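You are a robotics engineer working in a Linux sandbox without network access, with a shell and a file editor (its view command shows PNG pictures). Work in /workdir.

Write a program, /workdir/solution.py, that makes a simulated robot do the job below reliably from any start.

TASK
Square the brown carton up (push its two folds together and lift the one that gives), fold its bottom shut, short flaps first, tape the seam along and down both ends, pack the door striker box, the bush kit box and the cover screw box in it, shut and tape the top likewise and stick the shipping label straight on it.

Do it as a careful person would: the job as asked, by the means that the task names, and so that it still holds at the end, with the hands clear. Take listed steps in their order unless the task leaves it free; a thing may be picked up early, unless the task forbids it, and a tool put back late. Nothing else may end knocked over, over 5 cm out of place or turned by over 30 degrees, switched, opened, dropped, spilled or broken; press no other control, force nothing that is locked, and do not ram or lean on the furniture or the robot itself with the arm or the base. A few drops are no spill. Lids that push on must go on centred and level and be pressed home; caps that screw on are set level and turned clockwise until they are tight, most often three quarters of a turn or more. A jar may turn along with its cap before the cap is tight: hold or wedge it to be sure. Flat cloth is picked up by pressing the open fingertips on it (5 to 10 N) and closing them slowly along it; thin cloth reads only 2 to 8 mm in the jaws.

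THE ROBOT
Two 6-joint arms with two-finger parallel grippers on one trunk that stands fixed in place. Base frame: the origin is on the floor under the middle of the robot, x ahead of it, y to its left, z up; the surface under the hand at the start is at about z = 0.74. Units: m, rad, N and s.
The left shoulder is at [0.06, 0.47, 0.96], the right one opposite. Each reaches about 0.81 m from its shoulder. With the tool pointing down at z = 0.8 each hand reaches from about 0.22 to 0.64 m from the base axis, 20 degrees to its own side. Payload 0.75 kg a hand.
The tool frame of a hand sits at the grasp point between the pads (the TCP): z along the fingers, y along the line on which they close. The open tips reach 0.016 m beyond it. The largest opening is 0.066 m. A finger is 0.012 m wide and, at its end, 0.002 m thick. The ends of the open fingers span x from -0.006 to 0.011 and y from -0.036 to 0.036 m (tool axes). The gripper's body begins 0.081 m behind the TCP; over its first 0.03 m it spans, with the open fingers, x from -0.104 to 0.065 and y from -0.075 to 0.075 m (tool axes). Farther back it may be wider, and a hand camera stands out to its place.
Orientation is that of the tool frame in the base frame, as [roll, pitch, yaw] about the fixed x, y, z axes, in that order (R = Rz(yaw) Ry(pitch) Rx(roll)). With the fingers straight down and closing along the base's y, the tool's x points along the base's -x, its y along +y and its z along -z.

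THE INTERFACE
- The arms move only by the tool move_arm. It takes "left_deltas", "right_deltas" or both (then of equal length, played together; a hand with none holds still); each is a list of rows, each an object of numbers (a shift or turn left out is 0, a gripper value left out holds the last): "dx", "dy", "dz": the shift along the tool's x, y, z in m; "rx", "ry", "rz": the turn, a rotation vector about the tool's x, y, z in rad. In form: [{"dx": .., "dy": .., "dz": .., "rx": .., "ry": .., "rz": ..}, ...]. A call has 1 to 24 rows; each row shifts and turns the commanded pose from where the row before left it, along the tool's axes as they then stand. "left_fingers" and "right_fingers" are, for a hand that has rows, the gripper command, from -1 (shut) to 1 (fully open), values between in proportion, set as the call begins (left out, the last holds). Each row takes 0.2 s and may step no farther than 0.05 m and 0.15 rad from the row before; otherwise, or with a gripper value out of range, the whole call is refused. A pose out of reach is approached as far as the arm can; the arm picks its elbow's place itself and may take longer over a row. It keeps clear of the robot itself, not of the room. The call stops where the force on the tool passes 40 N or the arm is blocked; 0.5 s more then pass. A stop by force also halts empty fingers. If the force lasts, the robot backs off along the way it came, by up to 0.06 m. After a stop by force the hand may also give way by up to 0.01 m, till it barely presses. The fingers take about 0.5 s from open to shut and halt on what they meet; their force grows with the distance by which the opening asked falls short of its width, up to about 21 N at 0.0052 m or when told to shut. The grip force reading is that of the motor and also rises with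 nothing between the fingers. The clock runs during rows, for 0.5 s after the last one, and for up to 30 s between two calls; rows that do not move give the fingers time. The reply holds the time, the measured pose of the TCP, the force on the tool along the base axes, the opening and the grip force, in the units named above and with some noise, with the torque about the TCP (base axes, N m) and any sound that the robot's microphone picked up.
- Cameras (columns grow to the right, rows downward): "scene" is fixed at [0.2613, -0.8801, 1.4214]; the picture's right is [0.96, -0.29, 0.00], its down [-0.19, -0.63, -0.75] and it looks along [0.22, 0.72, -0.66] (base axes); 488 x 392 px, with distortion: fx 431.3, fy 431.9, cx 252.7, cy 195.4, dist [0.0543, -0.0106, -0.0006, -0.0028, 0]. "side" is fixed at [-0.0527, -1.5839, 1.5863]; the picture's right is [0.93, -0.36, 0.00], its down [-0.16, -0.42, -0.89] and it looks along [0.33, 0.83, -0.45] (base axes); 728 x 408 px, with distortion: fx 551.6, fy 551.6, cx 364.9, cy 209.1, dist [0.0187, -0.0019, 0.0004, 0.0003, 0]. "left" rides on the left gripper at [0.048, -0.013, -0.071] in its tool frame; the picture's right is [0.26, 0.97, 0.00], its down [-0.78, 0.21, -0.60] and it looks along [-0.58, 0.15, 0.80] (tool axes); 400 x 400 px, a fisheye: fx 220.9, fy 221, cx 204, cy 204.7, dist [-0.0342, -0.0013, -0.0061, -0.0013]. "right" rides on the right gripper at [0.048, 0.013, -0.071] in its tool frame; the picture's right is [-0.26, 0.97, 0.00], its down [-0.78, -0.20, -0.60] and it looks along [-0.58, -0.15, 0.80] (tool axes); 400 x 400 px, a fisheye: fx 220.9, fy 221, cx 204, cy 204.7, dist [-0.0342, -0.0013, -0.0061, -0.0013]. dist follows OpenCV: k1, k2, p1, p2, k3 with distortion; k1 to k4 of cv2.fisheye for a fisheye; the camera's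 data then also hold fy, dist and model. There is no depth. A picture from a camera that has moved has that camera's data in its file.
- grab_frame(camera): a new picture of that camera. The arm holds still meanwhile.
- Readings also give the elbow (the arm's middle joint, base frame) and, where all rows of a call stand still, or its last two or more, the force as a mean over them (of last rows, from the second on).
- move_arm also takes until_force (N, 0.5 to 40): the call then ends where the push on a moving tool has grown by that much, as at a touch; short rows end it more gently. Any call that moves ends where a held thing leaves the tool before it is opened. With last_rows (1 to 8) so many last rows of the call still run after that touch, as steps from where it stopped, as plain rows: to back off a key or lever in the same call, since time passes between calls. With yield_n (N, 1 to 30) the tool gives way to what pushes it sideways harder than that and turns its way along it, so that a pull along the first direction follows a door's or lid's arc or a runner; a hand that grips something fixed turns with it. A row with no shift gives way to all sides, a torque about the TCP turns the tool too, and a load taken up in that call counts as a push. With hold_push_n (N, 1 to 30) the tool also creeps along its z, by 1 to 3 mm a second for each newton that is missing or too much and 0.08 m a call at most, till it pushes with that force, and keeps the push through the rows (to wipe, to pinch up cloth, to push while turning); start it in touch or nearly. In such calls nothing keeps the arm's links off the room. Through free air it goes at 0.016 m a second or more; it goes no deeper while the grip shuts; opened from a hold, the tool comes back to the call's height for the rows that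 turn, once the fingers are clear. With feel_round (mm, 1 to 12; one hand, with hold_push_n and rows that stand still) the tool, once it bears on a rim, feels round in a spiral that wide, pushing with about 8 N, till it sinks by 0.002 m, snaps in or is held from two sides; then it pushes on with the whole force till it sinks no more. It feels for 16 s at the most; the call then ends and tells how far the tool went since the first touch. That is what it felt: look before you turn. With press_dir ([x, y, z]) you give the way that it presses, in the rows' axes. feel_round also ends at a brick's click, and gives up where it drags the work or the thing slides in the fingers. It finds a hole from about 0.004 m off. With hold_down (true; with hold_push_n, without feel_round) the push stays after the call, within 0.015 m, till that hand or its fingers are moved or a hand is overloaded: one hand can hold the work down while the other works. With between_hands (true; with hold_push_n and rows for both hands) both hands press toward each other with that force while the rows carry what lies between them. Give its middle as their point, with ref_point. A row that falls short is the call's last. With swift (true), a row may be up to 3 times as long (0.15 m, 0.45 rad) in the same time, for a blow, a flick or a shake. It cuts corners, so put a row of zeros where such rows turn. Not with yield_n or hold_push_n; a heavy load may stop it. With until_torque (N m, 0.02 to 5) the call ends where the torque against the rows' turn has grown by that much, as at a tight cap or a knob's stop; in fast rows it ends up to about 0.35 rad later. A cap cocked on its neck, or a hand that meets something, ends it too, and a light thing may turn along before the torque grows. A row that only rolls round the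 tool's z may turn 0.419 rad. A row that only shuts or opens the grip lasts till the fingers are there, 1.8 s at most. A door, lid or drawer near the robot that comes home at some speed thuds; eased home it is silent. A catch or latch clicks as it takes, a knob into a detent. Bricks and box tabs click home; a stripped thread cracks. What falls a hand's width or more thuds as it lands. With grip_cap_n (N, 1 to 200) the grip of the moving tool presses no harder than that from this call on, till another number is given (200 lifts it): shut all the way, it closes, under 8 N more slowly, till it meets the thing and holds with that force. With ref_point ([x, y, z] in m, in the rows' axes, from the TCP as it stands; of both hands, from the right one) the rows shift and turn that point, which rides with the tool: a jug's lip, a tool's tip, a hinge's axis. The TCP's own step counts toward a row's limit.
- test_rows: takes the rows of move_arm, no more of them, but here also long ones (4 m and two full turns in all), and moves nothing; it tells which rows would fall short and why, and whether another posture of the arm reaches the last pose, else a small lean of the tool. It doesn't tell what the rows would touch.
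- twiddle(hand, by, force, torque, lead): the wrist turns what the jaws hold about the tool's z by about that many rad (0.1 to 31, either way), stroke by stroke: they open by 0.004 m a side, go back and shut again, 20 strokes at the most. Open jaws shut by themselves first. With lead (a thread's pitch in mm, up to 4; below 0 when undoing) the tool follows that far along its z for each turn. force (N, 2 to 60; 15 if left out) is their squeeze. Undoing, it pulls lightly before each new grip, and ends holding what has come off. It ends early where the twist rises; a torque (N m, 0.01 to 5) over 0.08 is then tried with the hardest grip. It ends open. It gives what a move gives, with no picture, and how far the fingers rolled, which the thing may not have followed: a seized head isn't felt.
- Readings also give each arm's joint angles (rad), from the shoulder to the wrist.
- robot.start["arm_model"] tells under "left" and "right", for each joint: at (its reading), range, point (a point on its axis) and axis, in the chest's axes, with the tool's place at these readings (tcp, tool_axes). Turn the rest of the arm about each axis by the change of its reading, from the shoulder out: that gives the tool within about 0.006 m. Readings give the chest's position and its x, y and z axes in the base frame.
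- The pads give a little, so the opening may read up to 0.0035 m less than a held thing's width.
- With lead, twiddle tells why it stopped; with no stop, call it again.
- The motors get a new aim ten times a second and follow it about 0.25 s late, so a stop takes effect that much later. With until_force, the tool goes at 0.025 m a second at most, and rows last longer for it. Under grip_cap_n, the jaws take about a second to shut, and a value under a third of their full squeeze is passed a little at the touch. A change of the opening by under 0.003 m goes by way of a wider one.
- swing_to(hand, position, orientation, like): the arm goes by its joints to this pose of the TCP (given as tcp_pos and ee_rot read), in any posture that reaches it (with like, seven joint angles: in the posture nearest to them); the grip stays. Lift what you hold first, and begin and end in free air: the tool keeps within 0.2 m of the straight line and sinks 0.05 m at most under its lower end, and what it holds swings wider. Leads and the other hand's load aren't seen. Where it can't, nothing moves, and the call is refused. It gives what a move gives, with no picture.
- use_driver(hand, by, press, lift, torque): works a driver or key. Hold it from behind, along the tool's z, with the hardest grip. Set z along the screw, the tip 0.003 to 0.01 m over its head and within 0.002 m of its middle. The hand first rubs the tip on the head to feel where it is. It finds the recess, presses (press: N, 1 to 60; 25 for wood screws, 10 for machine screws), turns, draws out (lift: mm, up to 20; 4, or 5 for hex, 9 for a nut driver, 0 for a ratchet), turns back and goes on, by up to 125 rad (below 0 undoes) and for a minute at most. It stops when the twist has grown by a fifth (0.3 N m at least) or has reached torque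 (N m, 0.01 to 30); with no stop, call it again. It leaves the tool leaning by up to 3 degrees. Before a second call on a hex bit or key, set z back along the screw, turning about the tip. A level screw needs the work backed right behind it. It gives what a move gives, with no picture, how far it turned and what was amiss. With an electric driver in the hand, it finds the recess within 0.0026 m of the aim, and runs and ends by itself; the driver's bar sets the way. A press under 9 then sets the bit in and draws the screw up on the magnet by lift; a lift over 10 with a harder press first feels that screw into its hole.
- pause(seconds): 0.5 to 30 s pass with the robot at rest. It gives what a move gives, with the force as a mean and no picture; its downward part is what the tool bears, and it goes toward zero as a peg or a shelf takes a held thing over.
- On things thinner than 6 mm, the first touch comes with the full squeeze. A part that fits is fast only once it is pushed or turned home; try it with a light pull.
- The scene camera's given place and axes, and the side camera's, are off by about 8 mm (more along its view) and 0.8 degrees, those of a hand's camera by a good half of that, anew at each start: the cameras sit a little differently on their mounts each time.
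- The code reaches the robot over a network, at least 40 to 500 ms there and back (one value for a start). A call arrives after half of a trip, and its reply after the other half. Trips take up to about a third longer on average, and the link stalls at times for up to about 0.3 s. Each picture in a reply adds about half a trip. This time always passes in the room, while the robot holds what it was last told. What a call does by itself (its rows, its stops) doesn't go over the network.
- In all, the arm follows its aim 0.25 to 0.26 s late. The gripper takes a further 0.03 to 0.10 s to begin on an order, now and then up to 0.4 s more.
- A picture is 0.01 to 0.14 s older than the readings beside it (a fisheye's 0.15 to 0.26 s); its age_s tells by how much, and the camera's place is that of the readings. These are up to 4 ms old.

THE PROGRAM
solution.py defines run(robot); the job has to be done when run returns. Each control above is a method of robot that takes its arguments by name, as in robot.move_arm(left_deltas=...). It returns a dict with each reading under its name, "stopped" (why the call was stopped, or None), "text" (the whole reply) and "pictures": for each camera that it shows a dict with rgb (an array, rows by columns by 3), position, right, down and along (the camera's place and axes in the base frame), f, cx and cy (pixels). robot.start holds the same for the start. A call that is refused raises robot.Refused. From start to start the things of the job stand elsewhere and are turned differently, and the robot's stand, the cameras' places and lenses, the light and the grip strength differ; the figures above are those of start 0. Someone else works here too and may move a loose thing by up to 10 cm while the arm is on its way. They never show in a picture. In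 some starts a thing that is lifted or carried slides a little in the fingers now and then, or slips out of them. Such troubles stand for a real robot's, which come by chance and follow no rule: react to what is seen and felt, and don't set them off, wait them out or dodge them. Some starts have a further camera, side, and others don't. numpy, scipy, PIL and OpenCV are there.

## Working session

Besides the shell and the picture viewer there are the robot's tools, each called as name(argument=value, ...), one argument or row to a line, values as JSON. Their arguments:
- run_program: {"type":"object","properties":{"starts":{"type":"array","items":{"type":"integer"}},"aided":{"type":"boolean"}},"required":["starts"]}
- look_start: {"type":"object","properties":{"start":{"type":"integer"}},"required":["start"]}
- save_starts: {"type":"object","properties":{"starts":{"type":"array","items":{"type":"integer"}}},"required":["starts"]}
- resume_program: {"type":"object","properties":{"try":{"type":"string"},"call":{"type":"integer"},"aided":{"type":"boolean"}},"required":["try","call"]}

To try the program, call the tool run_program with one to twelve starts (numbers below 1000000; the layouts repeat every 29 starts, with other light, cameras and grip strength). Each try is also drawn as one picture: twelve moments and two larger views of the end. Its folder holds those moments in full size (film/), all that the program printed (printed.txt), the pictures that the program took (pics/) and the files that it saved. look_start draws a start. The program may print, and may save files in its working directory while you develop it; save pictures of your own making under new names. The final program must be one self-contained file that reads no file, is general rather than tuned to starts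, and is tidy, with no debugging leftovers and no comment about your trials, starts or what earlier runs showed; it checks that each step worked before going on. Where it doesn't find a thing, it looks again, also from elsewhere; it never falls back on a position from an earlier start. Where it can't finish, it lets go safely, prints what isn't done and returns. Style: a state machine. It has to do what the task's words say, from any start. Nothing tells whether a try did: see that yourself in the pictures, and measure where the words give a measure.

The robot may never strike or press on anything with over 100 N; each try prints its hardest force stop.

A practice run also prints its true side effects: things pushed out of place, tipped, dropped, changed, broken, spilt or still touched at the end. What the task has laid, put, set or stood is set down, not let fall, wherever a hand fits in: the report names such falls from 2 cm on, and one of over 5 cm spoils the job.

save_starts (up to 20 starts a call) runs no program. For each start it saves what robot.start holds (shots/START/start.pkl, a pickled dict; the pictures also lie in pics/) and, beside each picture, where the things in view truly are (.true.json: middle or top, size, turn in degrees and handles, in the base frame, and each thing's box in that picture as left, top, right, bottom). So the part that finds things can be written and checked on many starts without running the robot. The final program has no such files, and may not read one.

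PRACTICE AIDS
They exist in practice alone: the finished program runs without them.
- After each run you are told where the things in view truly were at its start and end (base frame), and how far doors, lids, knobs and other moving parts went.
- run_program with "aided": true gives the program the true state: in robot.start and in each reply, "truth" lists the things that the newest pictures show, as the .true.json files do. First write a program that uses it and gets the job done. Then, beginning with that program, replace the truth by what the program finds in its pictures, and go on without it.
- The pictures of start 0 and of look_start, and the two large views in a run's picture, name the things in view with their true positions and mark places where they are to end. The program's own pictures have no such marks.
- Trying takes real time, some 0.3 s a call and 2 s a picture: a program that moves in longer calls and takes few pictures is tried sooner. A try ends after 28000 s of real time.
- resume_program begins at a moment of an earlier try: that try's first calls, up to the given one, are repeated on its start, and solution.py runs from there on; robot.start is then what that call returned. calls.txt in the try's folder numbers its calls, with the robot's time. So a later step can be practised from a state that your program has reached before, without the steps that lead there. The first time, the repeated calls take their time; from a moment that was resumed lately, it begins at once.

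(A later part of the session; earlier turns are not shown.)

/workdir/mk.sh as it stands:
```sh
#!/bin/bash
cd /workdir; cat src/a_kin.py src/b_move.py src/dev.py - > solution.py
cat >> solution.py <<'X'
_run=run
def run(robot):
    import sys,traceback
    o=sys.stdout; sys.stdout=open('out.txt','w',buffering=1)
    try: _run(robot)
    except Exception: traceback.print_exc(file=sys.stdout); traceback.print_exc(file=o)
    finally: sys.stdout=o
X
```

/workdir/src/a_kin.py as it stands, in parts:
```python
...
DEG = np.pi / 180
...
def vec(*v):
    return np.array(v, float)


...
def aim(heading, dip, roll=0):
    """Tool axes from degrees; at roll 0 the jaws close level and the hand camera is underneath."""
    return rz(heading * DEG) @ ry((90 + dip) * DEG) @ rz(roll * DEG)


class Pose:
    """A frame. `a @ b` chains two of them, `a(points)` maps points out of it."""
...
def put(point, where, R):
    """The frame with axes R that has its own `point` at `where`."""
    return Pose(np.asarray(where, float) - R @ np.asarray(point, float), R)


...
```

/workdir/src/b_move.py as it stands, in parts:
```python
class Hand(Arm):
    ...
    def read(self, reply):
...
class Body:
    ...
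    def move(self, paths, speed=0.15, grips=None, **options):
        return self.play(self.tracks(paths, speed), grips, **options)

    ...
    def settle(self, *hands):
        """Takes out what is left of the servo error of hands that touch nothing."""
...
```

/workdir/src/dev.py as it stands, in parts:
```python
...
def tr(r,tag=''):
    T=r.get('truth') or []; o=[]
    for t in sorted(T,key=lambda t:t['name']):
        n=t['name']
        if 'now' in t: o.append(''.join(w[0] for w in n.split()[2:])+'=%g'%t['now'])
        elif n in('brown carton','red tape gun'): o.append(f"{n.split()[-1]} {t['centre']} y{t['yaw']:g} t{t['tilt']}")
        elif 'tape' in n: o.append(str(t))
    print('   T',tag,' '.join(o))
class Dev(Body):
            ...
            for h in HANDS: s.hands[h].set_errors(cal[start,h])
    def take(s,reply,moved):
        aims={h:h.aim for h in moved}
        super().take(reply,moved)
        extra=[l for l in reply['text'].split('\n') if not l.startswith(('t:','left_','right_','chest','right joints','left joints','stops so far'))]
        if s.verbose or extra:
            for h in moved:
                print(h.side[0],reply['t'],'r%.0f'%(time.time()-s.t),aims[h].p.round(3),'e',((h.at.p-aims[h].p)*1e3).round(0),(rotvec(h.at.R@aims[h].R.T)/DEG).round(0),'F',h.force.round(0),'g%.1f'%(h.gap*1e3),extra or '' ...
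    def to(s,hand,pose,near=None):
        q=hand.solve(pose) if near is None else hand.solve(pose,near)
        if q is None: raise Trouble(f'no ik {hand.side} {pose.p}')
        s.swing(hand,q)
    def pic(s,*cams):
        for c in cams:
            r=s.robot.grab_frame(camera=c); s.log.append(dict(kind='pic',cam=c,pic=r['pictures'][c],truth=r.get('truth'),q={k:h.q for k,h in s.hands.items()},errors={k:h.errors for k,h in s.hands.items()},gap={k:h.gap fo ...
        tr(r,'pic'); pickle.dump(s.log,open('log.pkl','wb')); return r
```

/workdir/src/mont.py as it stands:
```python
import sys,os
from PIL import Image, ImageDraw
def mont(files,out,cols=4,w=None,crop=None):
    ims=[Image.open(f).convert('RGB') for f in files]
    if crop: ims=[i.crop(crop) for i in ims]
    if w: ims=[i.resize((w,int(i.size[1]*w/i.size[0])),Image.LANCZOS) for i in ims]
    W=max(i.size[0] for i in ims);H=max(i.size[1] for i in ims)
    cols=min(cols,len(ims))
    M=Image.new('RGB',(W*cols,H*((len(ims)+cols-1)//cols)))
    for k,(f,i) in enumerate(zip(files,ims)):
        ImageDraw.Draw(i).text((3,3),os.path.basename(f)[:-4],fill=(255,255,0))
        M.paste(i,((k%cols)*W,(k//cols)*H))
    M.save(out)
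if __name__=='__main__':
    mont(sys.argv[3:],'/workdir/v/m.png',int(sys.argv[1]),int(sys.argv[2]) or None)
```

run_program(
  starts=[13],
  aided=true,
)

```text
start 13: the program ran to its end; ended at 69 s after 39 calls; force stops 0; side effects: sp label is still touched; picture: runs/007_start13/film.png
truly, at the start (base frame, m): brown carton middle [0.44, -0.125, 0.742], turned -90.0 degrees; door striker box middle [0.323, 0.072, 0.761], turned -169.0 degrees; brown carton inside top [0.395, -0.125, 0.818], turned -90.0 degrees; bush kit box middle [0.507, 0.082, 0.758], turned -10.0 degrees; cover screw box middle [0.472, 0.201, 0.755], turned -42.0 degrees; shipping label middle [0.588, 0.13, 0.815], turned -90.0 degrees; brown carton left bottom flap middle [0.355, -0.09, 0.748], turned to 0.0 degrees (shut 90.0, open 0.0); brown carton front bottom flap middle [0.351, -0.125, 0.742], turned to 0.0 degrees (shut 90.0, open 0.0); brown carton left wall middle [0.44, -0.09, 0.748], turned to 2.0 degrees (shut 90.0, open 0.0); brown carton back bottom flap middle [0.351, -0.275, 0.751], turned to 0.0 degrees (shut 90.0, open 0.0); brown carton back wall middle [0.44, -0.275, 0.751], turned to 178.0 degrees (shut 90.0, open 0.0); brown carton right bottom flap middle [0.355, -0.31, 0.744], turned to -0.0 degrees (shut 90.0, open 0.0); brown carton left top flap middle [0.525, -0.09, 0.748], turned to 0.0 degrees (shut 90.0, open 0.0); brown carton right wall middle [0.44, -0.31, 0.744], turned to 2.0 degrees (shut 90.0, open 0.0); brown carton front top flap middle [0.529, -0.125, 0.742], turned to 0.0 degrees (shut 90.0, open 0.0); brown carton back top flap middle [0.529, -0.275, 0.751], turned to 0.0 degrees (shut 90.0, open 0.0)
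truly, at the end (base frame, m): brown carton middle [0.485, -0.081, 0.742], turned -91.0 degrees; door striker box middle [0.323, 0.072, 0.761], turned -169.0 degrees; brown carton inside top [0.44, -0.08, 0.819], turned -91.0 degrees; bush kit box middle [0.514, 0.095, 0.758], turned 1.0 degrees; cover screw box middle [0.472, 0.201, 0.755], turned -42.0 degrees; shipping label middle [0.588, 0.13, 0.815], turned -90.0 degrees; brown carton left wall middle [0.486, -0.046, 0.748], turned to 2.0 degrees (shut 90.0, open 0.0); brown carton left bottom flap middle [0.401, -0.045, 0.748], turned to 0.1 degrees (shut 90.0, open 0.0); brown carton left top flap middle [0.57, -0.047, 0.748], turned to 0.1 degrees (shut 90.0, open 0.0); brown carton front bottom flap middle [0.396, -0.08, 0.742], turned to -0.0 degrees (shut 90.0, open 0.0); brown carton front top flap middle [0.574, -0.083, 0.742], turned to -0.1 degrees (shut 90.0, open 0.0); red tape gun middle [0.484, -0.516, 0.769], turned 10.0 degrees; label feeder middle [0.621, 0.13, 0.777], turned -90.0 degrees; brown carton right wall middle [0.482, -0.266, 0.744], turned to 2.0 degrees (shut 90.0, open 0.0); brown carton right bottom flap middle [0.397, -0.265, 0.744], turned to -0.1 degrees (shut 90.0, open 0.0); brown carton right top flap middle [0.567, -0.267, 0.744], turned to -0.1 degrees (shut 90.0, open 0.0)
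truly, parts that move: brown carton left bottom flap turns from 90 (shut) to 0 (open) degrees: 0 at the start, 0 to 0.1 on the way, 0.1 at the end; brown carton front bottom flap turns from 90 (shut) to 0 (open) degrees: 0 at the start, 0 to 0 on the way, -0 at the end; brown carton left wall turns from 90 (shut) to 0 (open) degrees: 2 at the start, 2 to 2.1 on the way, 2 at the end; brown carton back bottom flap turns from 90 (shut) to 0 (open) degrees: 0 at the start, 0 to 0.4 on the way, 0.4 at the end; brown carton back wall turns from 90 (shut) to 0 (open) degrees: 178 at the start, 178 to 178 on the way, 178 at the end; brown carton right bottom flap turns from 90 (shut) to 0 (open) degrees: -0 at the start, -0.1 to -0 on the way, -0.1 at the end; brown carton left top flap turns from 90 (shut) to 0 (open) degrees: 0 at the start, 0 to 0.1 on the way, 0.1 at the end; brown carton right wall turns from 90 (shut) to 0 (open) degrees: 2 at the start, 2 to 2 on the way, 2 at the end
```

```bash
cd /workdir; cat > last.sh <<'E'
#!/bin/bash
# usage: last.sh COLS WIDTH [pattern]  -> montage of the last run's pictures
d=$(ls -dt /workdir/runs/*/ | head -1); echo $d; cd $d/pics; python3 /workdir/src/mont.py $1 $2 $(ls *.png | grep -v '^000' | grep -E "${3:-.}")
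E
chmod +x last.sh; ./last.sh 3 560; cat $(ls -dt runs/*/ | head -1)/out.txt | sed 's/ [a-z][bt]f=-\?0//g'
```

```text
/workdir/runs/007_start13/
l 2.4 r1 [0.44  0.004 0.867] e [-0.  0.  1.] [-0.  0. -0.] F [ 0. -1.  3.] g65.9 
r 5.2 r3 [ 0.44  -0.405  0.867] e [-0.  1. -1.] [-0.  0.  0.] F [1. 1. 2.] g65.9 
l 6.5 r4 [0.44  0.004 0.777] e [ 0. -1.  1.] [-0. -0. -0.] F [ 0. -0.  2.] g65.9 
r 6.5 r4 [ 0.44  -0.405  0.777] e [-0.  1.  0.] [0. 0. 0.] F [2. 1. 1.] g65.9 
l 7.3 r4 [0.44  0.004 0.765] e [ 0. -0.  2.] [-0. -0.  0.] F [-3.  3.  2.] g65.9 
r 7.3 r4 [ 0.44  -0.405  0.765] e [-2.  0. -0.] [-0.  0.  0.] F [-1.  0.  2.] g65.9 
l 8.2 r5 [0.44  0.004 0.762] e [0. 0. 1.] [-0.  0.  0.] F [-4.  4.  4.] g65.9 
r 8.2 r5 [ 0.44  -0.405  0.762] e [-3.  0. -1.] [-0.  1.  0.] F [-2. -1.  2.] g65.9 
l 9.0 r6 [0.44  0.004 0.759] e [0. 0. 0.] [-0. -0.  0.] F [-4.  3.  2.] g65.9 
r 9.0 r6 [ 0.44  -0.405  0.759] e [-3.  1.  1.] [0. 1. 0.] F [-4.  2.  6.] g65.5 
l 9.8 r6 [0.44  0.004 0.756] e [ 0. -0.  0.] [-0.  0.  0.] F [-5.  4.  4.] g65.9 
r 9.8 r6 [ 0.44  -0.405  0.756] e [-2.  0.  3.] [0. 0. 0.] F [-9.  0. 13.] g65.1 
l 10.6 r7 [0.44  0.004 0.753] e [ 1. -1.  3.] [-0. -0.  0.] F [-7.  7.  7.] g65.9 
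r 10.6 r7 [ 0.44  -0.405  0.753] e [-1.  0.  6.] [ 0.  0. -0.] F [-6. -2. 18.] g65.9 
l 11.4 r8 [0.44  0.004 0.759] e [ 0.  1. -3.] [0. 0. 0.] F [ 4. -3. -4.] g65.9 
r 11.4 r8 [ 0.44  -0.405  0.759] e [-1. -1.  1.] [-0.  0. -0.] F [ 1.  0. -2.] g65.9 
   T pic carton [0.44, -0.125, 0.742] y-90 t0 bw=178 lw=2 gun [0.484, -0.516, 0.769] y10 t0
l 12.4 r9 [ 0.44  -0.001  0.759] e [1. 1. 0.] [ 0. -0.  0.] F [-5.  4.  1.] g65.9 
r 12.4 r9 [ 0.44  -0.4    0.759] e [-1. -1.  1.] [-0.  0. -0.] F [ 2.  0. -2.] g65.9 
   T  carton [0.44, -0.125, 0.742] y-90 t0 bw=178 lw=2 gun [0.484, -0.516, 0.769] y10 t0
l 13.2 r10 [ 0.44  -0.004  0.759] e [ 1.  1. -0.] [ 0. -0.  0.] F [-5.  5.  2.] g65.9 
r 13.2 r10 [ 0.44  -0.397  0.759] e [-1. -1.  1.] [0. 0. 0.] F [ 1. -1. -2.] g65.9 
   T  carton [0.44, -0.125, 0.742] y-90 t0 bw=178 lw=2 gun [0.484, -0.516, 0.769] y10 t0
l 14.0 r11 [ 0.44  -0.007  0.759] e [1. 1. 1.] [-0. -0.  0.] F [-4.  4.  3.] g65.9 
r 14.0 r11 [ 0.44  -0.394  0.759] e [-1. -1.  1.] [0. 0. 0.] F [-0. -1. -2.] g65.9 
   T  carton [0.44, -0.125, 0.742] y-90 t0 bw=178 lw=2 gun [0.484, -0.516, 0.769] y10 t0
l 14.8 r11 [ 0.44  -0.01   0.759] e [2. 2. 1.] [-0. -0.  0.] F [-5.  6.  3.] g65.9 
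r 14.8 r11 [ 0.44  -0.391  0.759] e [-0. -3.  1.] [-0.  0. -0.] F [-0. -2. -3.] g65.9 
   T  carton [0.441, -0.125, 0.742] y-90 t0 bw=178 lw=2 gun [0.484, -0.516, 0.769] y10 t0
r 15.8 r13 [ 0.44  -0.39   0.772] e [-0. -3. -1.] [-0.  0. -0.] F [ 5. -2. -4.] g65.9 
   T  carton [0.441, -0.125, 0.745] y-90 t2 bw=178 lw=2 gun [0.484, -0.516, 0.769] y10 t0
r 16.9 r14 [ 0.44  -0.388  0.785] e [-1. -5. -1.] [-0.  0. -0.] F [ 5. -2. -2.] g65.9 
   T  carton [0.441, -0.125, 0.749] y-90 t4 bw=178 lw=2 gun [0.484, -0.516, 0.769] y10 t0
r 18.2 r16 [ 0.44  -0.38   0.809] e [  0. -10.  -1.] [-1. -0. -0.] F [-1. -6. -3.] g65.9 
   T  carton [0.441, -0.124, 0.757] y-89 t8 bw=178 lw=2 gun [0.484, -0.516, 0.769] y10 t0
   T pic carton [0.441, -0.124, 0.757] y-89 t8 bw=178 lw=2 gun [0.484, -0.516, 0.769] y10 t0
r 19.8 r19 [ 0.44  -0.368  0.831] e [  3. -18.  -1.] [-1. -1. -1.] F [-1. -9. -1.] g65.9 
   T  carton [0.443, -0.122, 0.763] y-89 t11 bw=178 lw=2 gun [0.484, -0.516, 0.769] y10 t0
r 21.2 r20 [ 0.44  -0.344  0.857] e [  7. -30.   0.] [-2. -2. -2.] F [ -1. -17.   4.] g65.9 
   T  carton [0.449, -0.114, 0.771] y-89 t16 bw=178 lw=2 gun [0.484, -0.516, 0.769] y10 t0
r 22.6 r22 [ 0.44  -0.314  0.875] e [ 16. -45.   3.] [-2. -3. -4.] F [ -1. -25.   6.] g65.9 
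   T  carton [0.459, -0.103, 0.778] y-90 t19 bw=178 lw=2.1 gun [0.484, -0.516, 0.769] y10 t0
r 24.1 r24 [ 0.44  -0.282  0.884] e [ 22. -65.  -4.] [-5. -2. -5.] F [ 2.  0. -2.] g65.9 ['stopped in row 4 (right hand): the arm was blocked (hand on something outside); the commanded pose is now the measured one']
   T  carton [0.469, -0.092, 0.78] y-90 t20 bw=178 lw=2
r 26.9 r27 [ 0.44  -0.25   0.883] e [ 34. -71.  11.] [-2. -3. -8.] F [ 3. -2. -0.] g65.9 ['stopped in row 10 (right hand): the arm was blocked (hand on something outside); the commanded pose is now the measured one']
   T  carton [0.485, -0.071, 0.785] y-91 t23 bw=178 lw=2
   T pic carton [0.485, -0.071, 0.785] y-91 t23 bw=178 lw=2
r 30.2 r31 [ 0.474 -0.431  0.894] e [-0.  3.  6.] [ 0. -1.  0.] F [-4.  2.  1.] g65.9 
   T rel carton [0.485, -0.081, 0.742] y-91 t0 bw=178.1.1.1 lw=2.1.1 gun [0.484, -0.516, 0.769] y10 t0
   T 3s carton [0.485, -0.081, 0.742] y-91 t0 bw=178.1.1.1 lw=2.1.1 gun [0.484, -0.516, 0.769] y10 t0
r 37.5 r36 [ 0.474 -0.291  0.89 ] e [-1.  2.  7.] [ 0. -1.  0.] F [-0. -1.  1.] g65.9 
l 37.5 r36 [ 0.44  -0.004  0.757] e [41. 38. 14.] [ 1. -3.  1.] F [ 2. -8.  6.] g65.9 
   T over carton [0.485, -0.081, 0.742] y-91 t0.4 bw=178.1.1.1 lw=2.1.1
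r 41.1 r39 [ 0.474 -0.431  0.894] e [-1.  4.  5.] [ 0. -1.  0.] F [-4.  3.  0.] g65.9 
   T rel carton [0.485, -0.081, 0.742] y-91 t0 bw=178.1.1.1 lw=2.1.1 gun [0.484, -0.516, 0.769] y10 t0
   T 3s carton [0.485, -0.081, 0.742] y-91 t0 bw=178.1.1.1 lw=2.1.1 gun [0.484, -0.516, 0.769] y10 t0
r 48.7 r47 [ 0.474 -0.271  0.884] e [-1.  2.  7.] [ 0. -1.  0.] F [-5. -1.  1.] g65.9 
l 48.7 r47 [ 0.44  -0.004  0.757] e [41. 38. 13.] [ 1. -3.  0.] F [ 1. -6.  6.] g65.9 
   T over carton [0.485, -0.081, 0.742] y-91 t0.4 bw=178.1.1.1 lw=2.1.1
r 52.7 r51 [ 0.474 -0.431  0.894] e [-1.  3.  5.] [ 0. -1.  0.] F [-4.  2.  1.] g65.9 
   T rel carton [0.485, -0.081, 0.742] y-91 t0 bw=178.1.1.1 lw=2.1.1 gun [0.484, -0.516, 0.769] y10 t0
   T 3s carton [0.485, -0.081, 0.742] y-91 t0 bw=178.1.1.1 lw=2.1.1 gun [0.484, -0.516, 0.769] y10 t0
r 60.7 r59 [ 0.474 -0.251  0.874] e [-1.  2.  7.] [ 1. -1. -0.] F [-4. -0.  2.] g65.9 
l 60.7 r59 [ 0.44  -0.004  0.757] e [41. 38. 13.] [ 1. -3.  0.] F [-0. -7.  7.] g65.9 
   T over carton [0.485, -0.081, 0.742] y-91 t0.4.4 bw=178.1.1.1 lw=2.1.1
r 65.2 r64 [ 0.474 -0.431  0.894] e [-1.  3.  5.] [ 0. -1.  0.] F [-4.  2.  1.] g65.9 
   T rel carton [0.485, -0.081, 0.742] y-91 t0 bw=178.1.1.1 lw=2.1.1 gun [0.484, -0.516, 0.769] y10 t0
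   T 3s carton [0.485, -0.081, 0.742] y-91 t0 bw=178.1.1.1 lw=2.1.1 gun [0.484, -0.516, 0.769] y10 t0
   T pic carton [0.485, -0.081, 0.742] y-91 t0.4 bw=178.1.1.1 lw=2.1 gun [0.484, -0.516, 0.769] y10 t0
```

View /workdir/v/m.png

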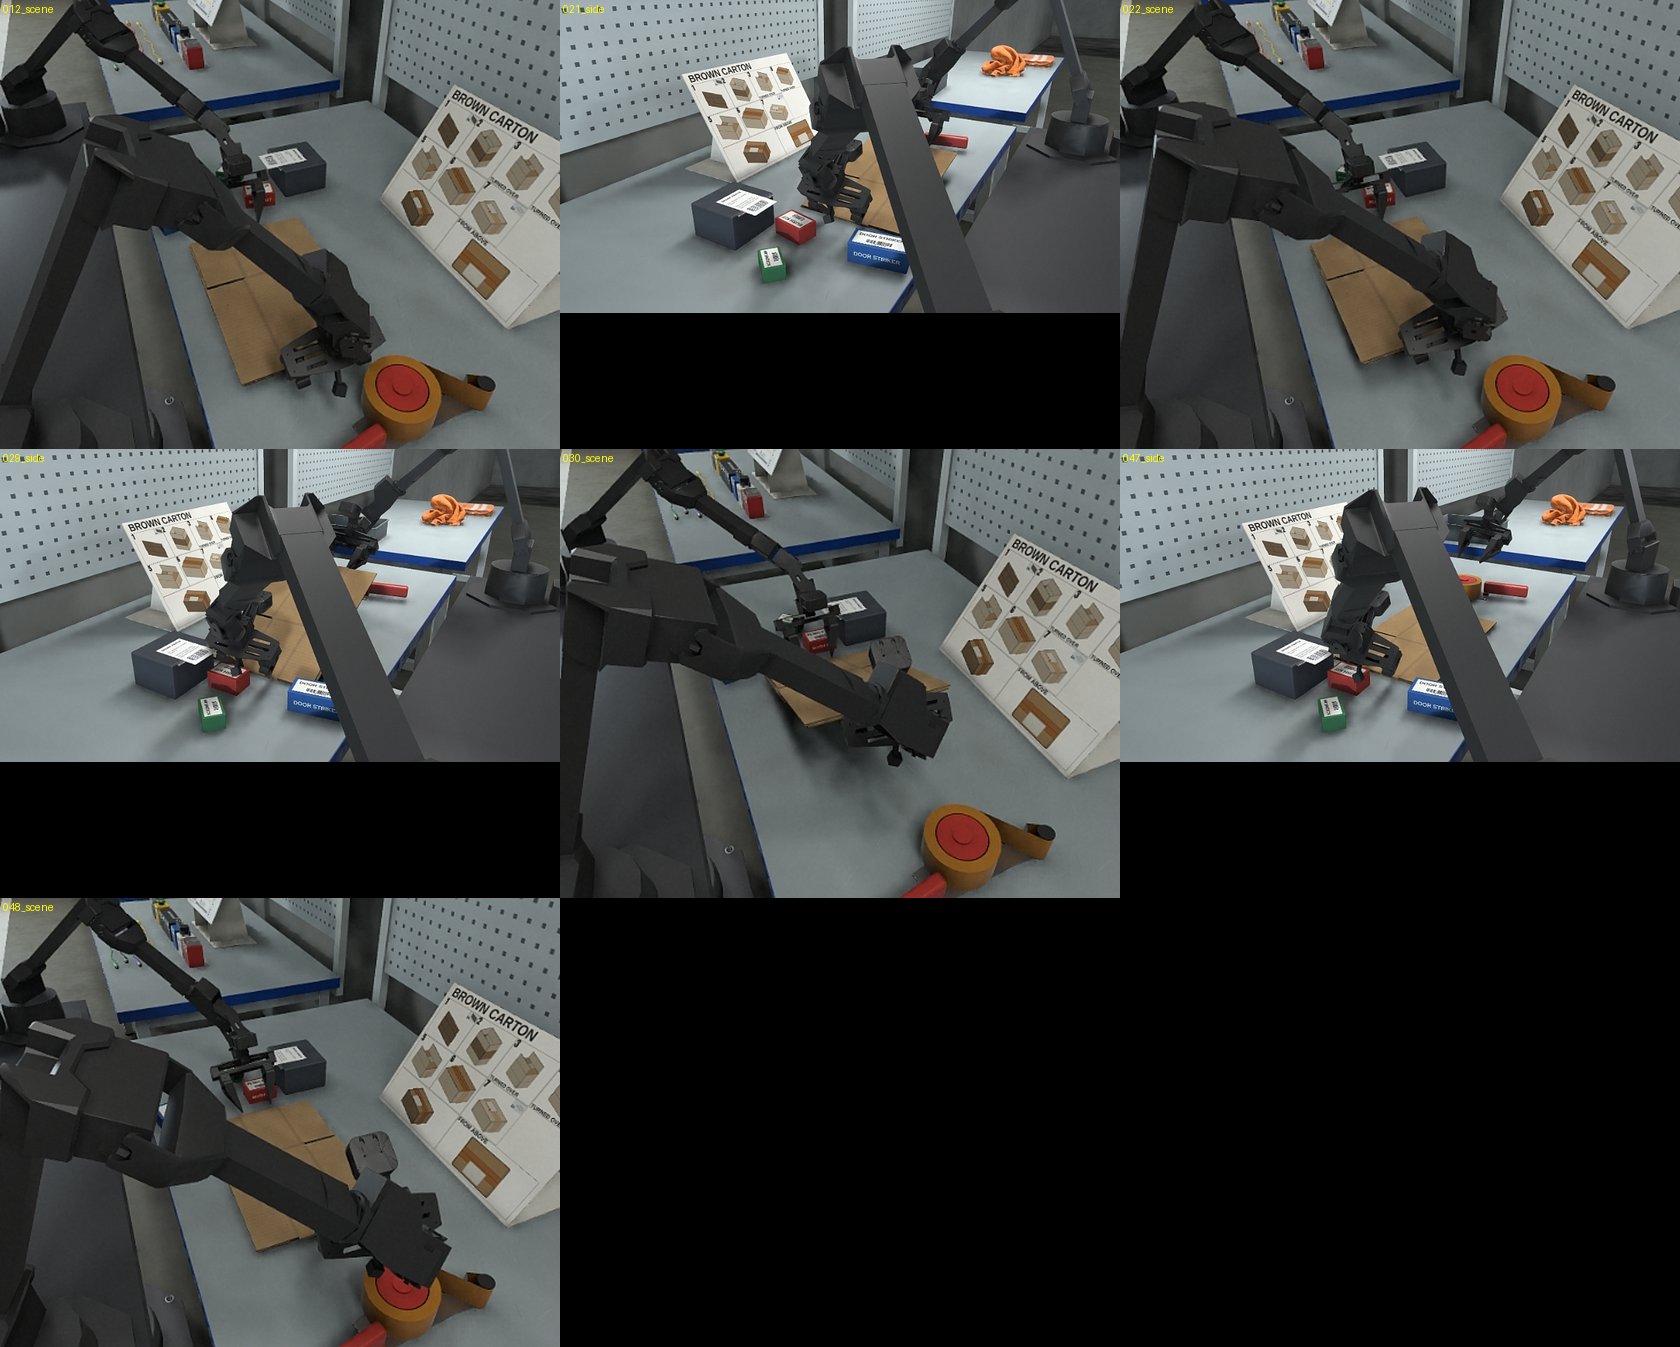

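```bash
cd /workdir; python3 - <<'E'
s=open('src/dev.py').read()
s=s.replace("""        if 'now' in t: o.append""","""        if 'now' in t:
            if abs(t['now'])>=1 and n[-9:] not in('back wall',): o.append""")
open('src/dev.py','w').write(s)
E
./mk.sh <<'E'
def run(robot):
    b=Dev(robot,13); L,R=b.left,b.right
    RL=aim(-90,62,90); RR=aim(90,65,-90)
    tip=vec(0,0,0.016)
    b.to(L,put(tip,[0.44,0.0,0.85],RL)); b.to(R,put(tip,[0.44,-0.405,0.85],RR))
    b.move({L:put(tip,[0.44,-0.005,0.741],RL),R:put(tip,[0.44,-0.395,0.749],RR)},0.08,grips={L:0,R:0})
    b.settle(R)
    for d in [0.008,0.012,0.016,0.02,0.025,0.03,0.035,0.04]:
        b.move({L:put(tip,[0.44,-0.005-d,0.741],RL),R:put(tip,[0.44,-0.395+d,0.749+max(0,d-0.012)*0.4],RR)},0.05); tr(b.reply)
        if d==0.012: b.pic('left','right','scene')
    b.pic('left','right','scene')
E
```

```text
(no output)
```

run_program(
  starts=[13],
  aided=true,
)

```text
start 13: the program ran to its end; ended at 17 s after 19 calls; force stops 0; side effects: sp carton is still touched; sp carton right is still touched; sp carton back is still touched; sp carton left is still touched; picture: runs/008_start13/film.png
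truly, at the start (base frame, m): brown carton middle [0.44, -0.125, 0.742], turned -90.0 degrees; door striker box middle [0.323, 0.072, 0.761], turned -169.0 degrees; brown carton inside top [0.395, -0.125, 0.818], turned -90.0 degrees; bush kit box middle [0.507, 0.082, 0.758], turned -10.0 degrees; cover screw box middle [0.472, 0.201, 0.755], turned -42.0 degrees; shipping label middle [0.588, 0.13, 0.815], turned -90.0 degrees; brown carton left bottom flap middle [0.355, -0.09, 0.748], turned to 0.0 degrees (shut 90.0, open 0.0); brown carton front bottom flap middle [0.351, -0.125, 0.742], turned to 0.0 degrees (shut 90.0, open 0.0); brown carton left wall middle [0.44, -0.09, 0.748], turned to 2.0 degrees (shut 90.0, open 0.0); brown carton back bottom flap middle [0.351, -0.275, 0.751], turned to 0.0 degrees (shut 90.0, open 0.0); brown carton back wall middle [0.44, -0.275, 0.751], turned to 178.0 degrees (shut 90.0, open 0.0); brown carton right bottom flap middle [0.355, -0.31, 0.744], turned to -0.0 degrees (shut 90.0, open 0.0); brown carton left top flap middle [0.525, -0.09, 0.748], turned to 0.0 degrees (shut 90.0, open 0.0); brown carton right wall middle [0.44, -0.31, 0.744], turned to 2.0 degrees (shut 90.0, open 0.0); brown carton front top flap middle [0.529, -0.125, 0.742], turned to 0.0 degrees (shut 90.0, open 0.0); brown carton back top flap middle [0.529, -0.275, 0.751], turned to 0.0 degrees (shut 90.0, open 0.0)
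truly, at the end (base frame, m): brown carton middle [0.457, -0.131, 0.742], turned -92.0 degrees; door striker box middle [0.323, 0.072, 0.761], turned -169.0 degrees; brown carton inside top [0.413, -0.129, 0.818], turned -92.0 degrees; bush kit box middle [0.507, 0.082, 0.758], turned -10.0 degrees; cover screw box middle [0.472, 0.201, 0.755], turned -42.0 degrees; shipping label middle [0.588, 0.13, 0.815], turned -90.0 degrees; brown carton left wall middle [0.459, -0.095, 0.753], turned to 5.8 degrees (shut 90.0, open 0.0); brown carton right wall middle [0.45, -0.315, 0.749], turned to 5.8 degrees (shut 90.0, open 0.0); brown carton left top flap middle [0.544, -0.099, 0.753], turned to 0.0 degrees (shut 90.0, open 0.0); brown carton back wall middle [0.451, -0.28, 0.761], turned to 174.2 degrees (shut 90.0, open 0.0); brown carton right top flap middle [0.535, -0.319, 0.749], turned to -0.0 degrees (shut 90.0, open 0.0); brown carton left bottom flap middle [0.374, -0.092, 0.753], turned to 0.0 degrees (shut 90.0, open 0.0); brown carton right bottom flap middle [0.365, -0.312, 0.749], turned to -0.0 degrees (shut 90.0, open 0.0); red tape gun middle [0.484, -0.516, 0.769], turned 10.0 degrees; brown carton back top flap middle [0.54, -0.283, 0.761], turned to 0.0 degrees (shut 90.0, open 0.0); brown carton front top flap middle [0.546, -0.134, 0.742], turned to 0.0 degrees (shut 90.0, open 0.0)
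truly, parts that move: brown carton left bottom flap turns from 90 (shut) to 0 (open) degrees: 0 at the start, 0 to 0 on the way, 0 at the end; brown carton front bottom flap turns from 90 (shut) to 0 (open) degrees: 0 at the start, 0 to 0 on the way, 0 at the end; brown carton left wall turns from 90 (shut) to 0 (open) degrees: 2 at the start, 2 to 5.8 on the way, 5.8 at the end; brown carton back bottom flap turns from 90 (shut) to 0 (open) degrees: 0 at the start, 0 to 0 on the way, 0 at the end; brown carton back wall turns from 90 (shut) to 0 (open) degrees: 178 at the start, 174.2 to 178 on the way, 174.2 at the end; brown carton right bottom flap turns from 90 (shut) to 0 (open) degrees: -0 at the start, -0 to -0 on the way, -0 at the end; brown carton left top flap turns from 90 (shut) to 0 (open) degrees: 0 at the start, 0 to 0 on the way, 0 at the end; brown carton right wall turns from 90 (shut) to 0 (open) degrees: 2 at the start, 2 to 5.8 on the way, 5.8 at the end
```

```bash
cd /workdir; ./last.sh 3 500; cat $(ls -dt runs/*/ | head -1)/out.txt
```

```text
/workdir/runs/008_start13/
l 3.5 r2 [0.44  0.008 0.864] e [-0. -1.  1.] [ 0. -0.  0.] F [-5.  4.  2.] g65.9 
r 5.7 r3 [ 0.44  -0.412  0.865] e [-0. -0. -1.] [0. 0. 0.] F [-0.  0.  2.] g65.9 
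l 7.8 r5 [0.44  0.003 0.755] e [1. 0. 2.] [-0.  0.  0.] F [-4.  4.  2.] g0.0 
r 7.8 r5 [ 0.44  -0.402  0.764] e [-1. -1. -1.] [ 0.  0. -0.] F [-0. -1.  2.] g0.0 
r 8.7 r6 [ 0.44  -0.402  0.764] e [-2.  1. -1.] [0. 0. 0.] F [-2. -1.  1.] g0.0 
r 9.5 r6 [ 0.44  -0.402  0.764] e [-1.  1. -1.] [0. 0. 0.] F [-3.  1.  0.] g0.0 
l 10.4 r7 [ 0.44  -0.005  0.755] e [1. 0. 1.] [-0. -0.  0.] F [-4.  5.  2.] g0.0 
r 10.4 r7 [ 0.44  -0.394  0.764] e [ 1.  0. -1.] [-0. -0. -0.] F [ 2. -1. -1.] g0.0 
   T  carton [0.44, -0.125, 0.742] y-90 t0 lw=2 rw=2 gun [0.484, -0.516, 0.769] y10 t0
l 11.2 r8 [ 0.44  -0.009  0.755] e [ 3.  3. -0.] [ 0. -0.  0.] F [-5.  7.  1.] g0.0 
r 11.2 r8 [ 0.44  -0.39   0.764] e [ 2. -4. -2.] [-0. -0. -1.] F [ 2. -2.  0.] g0.0 
   T  carton [0.44, -0.125, 0.742] y-90 t0 lw=2 rw=2 gun [0.484, -0.516, 0.769] y10 t0
   T pic carton [0.44, -0.125, 0.742] y-90 t0 lw=2 rw=2 gun [0.484, -0.516, 0.769] y10 t0
l 12.5 r12 [ 0.44  -0.013  0.755] e [ 4.  6. -1.] [ 0. -0.  0.] F [-5. 11.  4.] g0.0 
r 12.5 r12 [ 0.44  -0.386  0.765] e [ 3. -8.  0.] [-0. -0. -1.] F [ 2. -5. -4.] g0.0 
   T  carton [0.441, -0.126, 0.742] y-90 t0 lw=2 rw=2 gun [0.484, -0.516, 0.769] y10 t0
l 13.3 r13 [ 0.44  -0.017  0.755] e [ 7.  9. -1.] [ 1. -0.  0.] F [-7. 13.  5.] g0.0 
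r 13.3 r13 [ 0.44  -0.382  0.767] e [  4. -12.  -0.] [-0. -0. -2.] F [ 3. -8. -1.] g0.0 
   T  carton [0.444, -0.127, 0.742] y-91 t0 lw=2 rw=2 gun [0.484, -0.516, 0.769] y10 t0
l 14.1 r14 [ 0.44  -0.022  0.755] e [11. 13. -1.] [ 1. -0.  1.] F [-8. 16.  6.] g0.0 
r 14.1 r14 [ 0.44  -0.377  0.769] e [  5. -18.   0.] [-1. -1. -2.] F [ 3. -9. -4.] g0.0 
   T  carton [0.447, -0.128, 0.742] y-91 t0 lw=3.2 rw=3.2 gun [0.484, -0.516, 0.769] y10 t0
l 14.9 r15 [ 0.44  -0.027  0.755] e [14. 17. -1.] [ 1. -0.  1.] F [-7. 18.  7.] g0.0 
r 14.9 r15 [ 0.44  -0.372  0.771] e [  6. -23.   0.] [-1. -1. -3.] F [  2. -11.  -3.] g0.0 
   T  carton [0.45, -0.128, 0.742] y-91 t0 lw=4.5 rw=4.5 gun [0.484, -0.516, 0.769] y10 t0
l 15.7 r16 [ 0.44  -0.032  0.755] e [19. 21. -1.] [ 1. -0.  2.] F [-8. 19.  8.] g0.0 
r 15.7 r16 [ 0.44  -0.367  0.773] e [  7. -29.  -0.] [-1. -0. -4.] F [  0. -14.  -4.] g0.0 
   T  carton [0.453, -0.13, 0.742] y-92 t0 lw=5.1 rw=5.1 gun [0.484, -0.516, 0.769] y10 t0
l 16.5 r18 [ 0.44  -0.037  0.755] e [23. 25. -1.] [ 1. -0.  2.] F [-8. 20.  9.] g0.0 
r 16.5 r18 [ 0.44  -0.362  0.775] e [  8. -35.  -1.] [-1. -1. -4.] F [ -1. -16.  -2.] g0.0 
   T  carton [0.457, -0.13, 0.742] y-92 t0 lw=5.7 rw=5.7 gun [0.484, -0.516, 0.769] y10 t0
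   T pic carton [0.457, -0.131, 0.742] y-92 t0 lw=5.8 rw=5.8 gun [0.484, -0.516, 0.769] y10 t0
```

View /workdir/v/m.png

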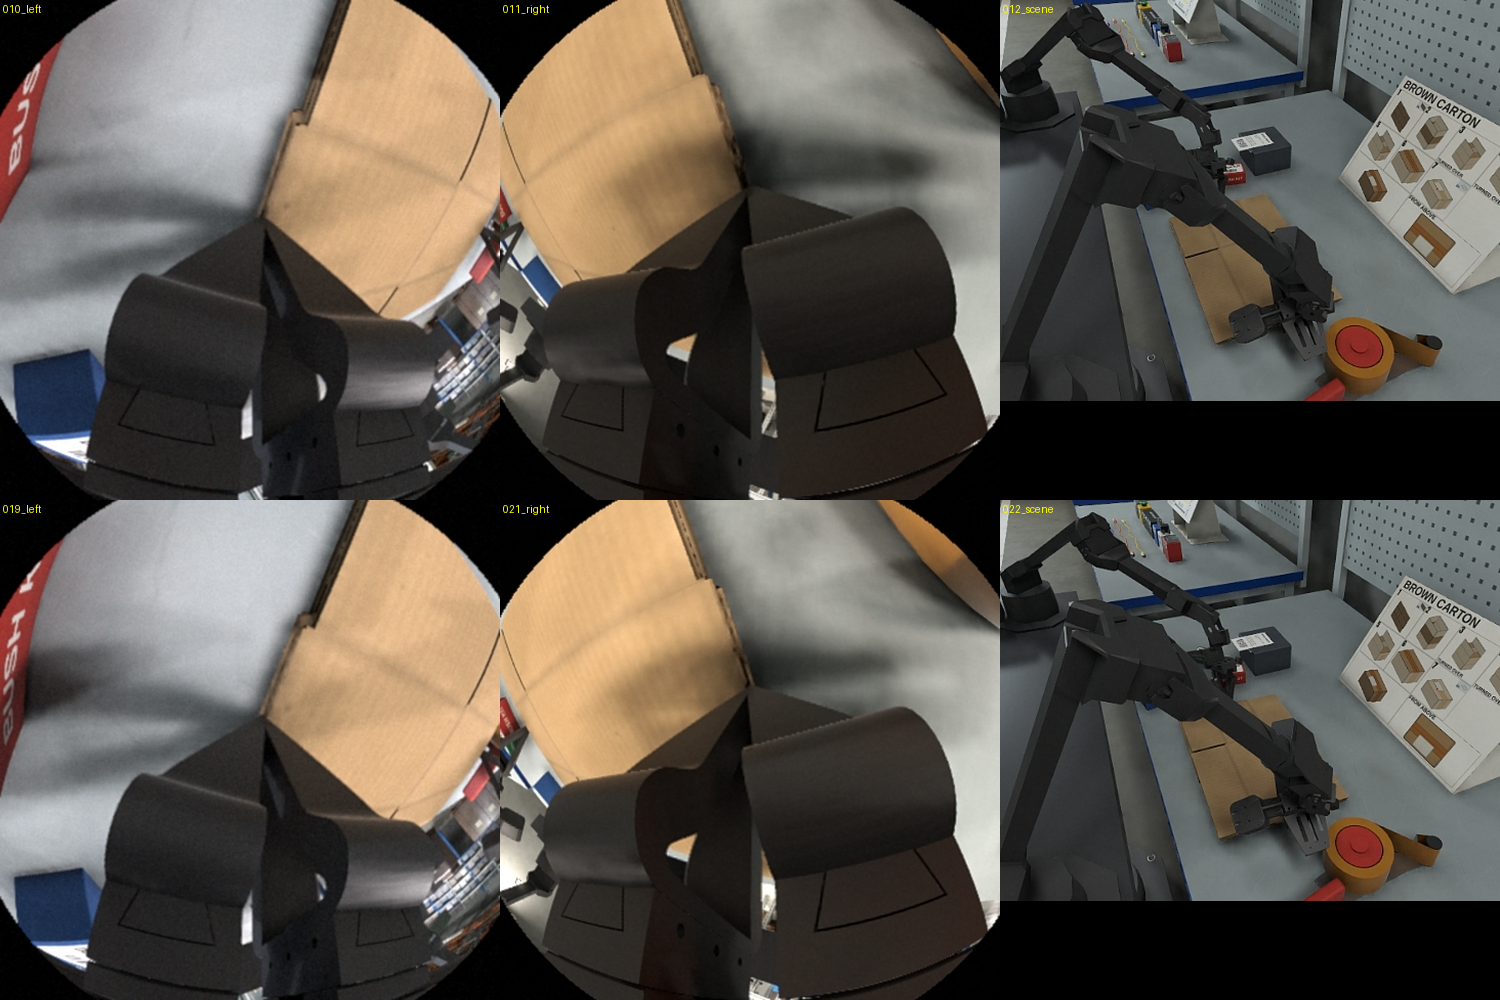

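```bash
cd /workdir
python3 - <<'E'
s=open('src/dev.py').read()
s=s.replace("""    def take(s,reply,moved):
        aims={h:h.aim for h in moved}
        super().take(reply,moved)
""","""        s.mem={}
        if robot.start['t']>0:
            import glob,os
            key=s.key(robot.start)
            for f in sorted(glob.glob('/workdir/runs/*/states.pkl'),key=os.path.getmtime,reverse=True):
                got=None
                with open(f,'rb') as fh:
                    while True:
                        try: k,st=pickle.load(fh)
                        except Exception: break
                        if np.abs(k-key).max()<0.004: got=st
                if got:
                    print('resumed from',f)
                    for h in HANDS: s.hands[h].__dict__.update(got[h])
                    s.mem=got['mem']; break
            else: print('NO STATE')
    def key(s,r): return np.r_[r['t']*0.01,r['left_tcp_pos'],r['right_tcp_pos']]
    def keep(s):
        with open('states.pkl','ab') as f: pickle.dump((s.key(s.reply),dict({h:dict(s.hands[h].__dict__) for h in HANDS},mem=s.mem)),f)
    def take(s,reply,moved):
        aims={h:h.aim for h in moved}
        super().take(reply,moved); s.keep()
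""")
s+="""
import sys as _sys, types as _types
_m=_types.ModuleType('devpose'); _m.Pose=Pose; Pose.__module__='devpose'; _sys.modules['devpose']=_m
"""
open('src/dev.py','w').write(s)
E
./mk.sh <<'E'
def run(robot):
    b=Dev(robot,13); L,R=b.left,b.right
    RL=aim(-90,62,90); RR=aim(90,65,-90)
    tip=vec(0,0,0.016)
    b.to(L,put(tip,[0.44,0.0,0.85],RL)); b.to(R,put(tip,[0.44,-0.405,0.85],RR))
    b.move({L:put(tip,[0.44,-0.005,0.741],RL),R:put(tip,[0.44,-0.395,0.749],RR)},0.08,grips={L:0,R:0})
    def st(a,f):
        k=min(1,a/50)
        return {L:put(tip,vec(0.44,-0.012+0.002*k,0.741)+f*vec(-0.0007,-0.00085,0),aim(-90,62-16*k,90)),R:put(tip,vec(0.44,-0.235,0.7437)+(0.153+0.001*k)*vec(0,-np.cos(a*DEG),np.sin(a*DEG))+f*vec(-0.0003,0.0013,0),aim(90,65-a*0.5,-90))}
    for a,f in [(2,0),(2,14),(6,15),(10,12),(15,9),(22,6),(30,5),(45,4),(60,3),(75,2),(90,1)]:
        b.move(st(a,f),0.05); tr(b.reply)
        if a in(45,90): b.pic('side','scene','right')
    top=R.aim
    for over in [0,0.025]:
        if over: b.move({R:[top+vec(0,-0.11,-0.03),top+vec(0,0,-0.03),top+vec(0,over,-0.03)]},0.05); tr(b.reply,'over')
        b.move({R:[top+vec(0,-0.11,0)]},0.05); tr(b.reply,'rel')
        tr(robot.pause(seconds=3),'3s')
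    b.pic('side','scene','right')
E
```

```text
(no output)
```

run_program(
  starts=[13],
  aided=true,
)

```text
start 13: the program ran to its end; ended at 14 s after 9 calls; force stops 0; side effects: sp carton is still touched; sp carton right is still touched; sp carton back is still touched; sp carton left is still touched; picture: runs/009_start13/film.png
truly, at the start (base frame, m): brown carton middle [0.44, -0.125, 0.742], turned -90.0 degrees; door striker box middle [0.323, 0.072, 0.761], turned -169.0 degrees; brown carton inside top [0.395, -0.125, 0.818], turned -90.0 degrees; bush kit box middle [0.507, 0.082, 0.758], turned -10.0 degrees; cover screw box middle [0.472, 0.201, 0.755], turned -42.0 degrees; shipping label middle [0.588, 0.13, 0.815], turned -90.0 degrees; brown carton left bottom flap middle [0.355, -0.09, 0.748], turned to 0.0 degrees (shut 90.0, open 0.0); brown carton front bottom flap middle [0.351, -0.125, 0.742], turned to 0.0 degrees (shut 90.0, open 0.0); brown carton left wall middle [0.44, -0.09, 0.748], turned to 2.0 degrees (shut 90.0, open 0.0); brown carton back bottom flap middle [0.351, -0.275, 0.751], turned to 0.0 degrees (shut 90.0, open 0.0); brown carton back wall middle [0.44, -0.275, 0.751], turned to 178.0 degrees (shut 90.0, open 0.0); brown carton right bottom flap middle [0.355, -0.31, 0.744], turned to -0.0 degrees (shut 90.0, open 0.0); brown carton left top flap middle [0.525, -0.09, 0.748], turned to 0.0 degrees (shut 90.0, open 0.0); brown carton right wall middle [0.44, -0.31, 0.744], turned to 2.0 degrees (shut 90.0, open 0.0); brown carton front top flap middle [0.529, -0.125, 0.742], turned to 0.0 degrees (shut 90.0, open 0.0); brown carton back top flap middle [0.529, -0.275, 0.751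], turned to 0.0 degrees (shut 90.0, open 0.0)
truly, at the end (base frame, m): brown carton middle [0.441, -0.121, 0.756], turned -90.0 degrees; door striker box middle [0.323, 0.072, 0.761], turned -169.0 degrees; brown carton inside top [0.397, -0.111, 0.832], turned -90.0 degrees; bush kit box middle [0.507, 0.082, 0.758], turned -10.0 degrees; cover screw box middle [0.472, 0.201, 0.755], turned -42.0 degrees; shipping label middle [0.588, 0.13, 0.815], turned -90.0 degrees; brown carton left wall middle [0.441, -0.085, 0.759], turned to 2.7 degrees (shut 90.0, open 0.0); brown carton right wall middle [0.441, -0.304, 0.784], turned to 2.7 degrees (shut 90.0, open 0.0); brown carton left top flap middle [0.526, -0.085, 0.759], turned to 0.0 degrees (shut 90.0, open 0.0); brown carton left bottom flap middle [0.356, -0.085, 0.759], turned to 0.0 degrees (shut 90.0, open 0.0); brown carton right bottom flap middle [0.356, -0.304, 0.784], turned to -0.0 degrees (shut 90.0, open 0.0); brown carton back wall middle [0.441, -0.268, 0.787], turned to 177.3 degrees (shut 90.0, open 0.0); brown carton right top flap middle [0.526, -0.304, 0.784], turned to -0.0 degrees (shut 90.0, open 0.0); red tape gun middle [0.484, -0.516, 0.769], turned 10.0 degrees; brown carton front top flap middle [0.53, -0.121, 0.756], turned to 0.0 degrees (shut 90.0, open 0.0); brown carton front bottom flap middle [0.352, -0.121, 0.756], turned to 0.0 degrees (shut 90.0, open 0.0)
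truly, parts that move: brown carton left bottom flap turns from 90 (shut) to 0 (open) degrees: 0 at the start, 0 to 0 on the way, 0 at the end; brown carton front bottom flap turns from 90 (shut) to 0 (open) degrees: 0 at the start, 0 to 0 on the way, 0 at the end; brown carton left wall turns from 90 (shut) to 0 (open) degrees: 2 at the start, 2 to 2.7 on the way, 2.7 at the end; brown carton back bottom flap turns from 90 (shut) to 0 (open) degrees: 0 at the start, 0 to 0 on the way, 0 at the end; brown carton back wall turns from 90 (shut) to 0 (open) degrees: 178 at the start, 177.3 to 178 on the way, 177.3 at the end; brown carton right bottom flap turns from 90 (shut) to 0 (open) degrees: -0 at the start, -0 to -0 on the way, -0 at the end; brown carton left top flap turns from 90 (shut) to 0 (open) degrees: 0 at the start, 0 to 0 on the way, 0 at the end; brown carton right wall turns from 90 (shut) to 0 (open) degrees: 2 at the start, 2 to 2.7 on the way, 2.7 at the end
Traceback (most recent call last):
  File "solution.py", line 395, in run
    try: _run(robot)
         ~~~~^^^^^^^
  File "solution.py", line 383, in run
    b.move(st(a,f),0.05); tr(b.reply)
    ~~~~~~^^^^^^^^^^^^^^
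  File "solution.py", line 278, in move
    return self.play(self.tracks(paths, speed), grips, **options)
                     ~~~~~~~~~~~^^^^^^^^^^^^^^
  File "solution.py", line 273, in tracks
    raise Trouble(f'the {hand.side} hand cannot follow its path at {pose.p.round(3)}')
<run_path>.Trouble: the left hand cannot follow its path at [ 0.436 -0.006  0.754]
```

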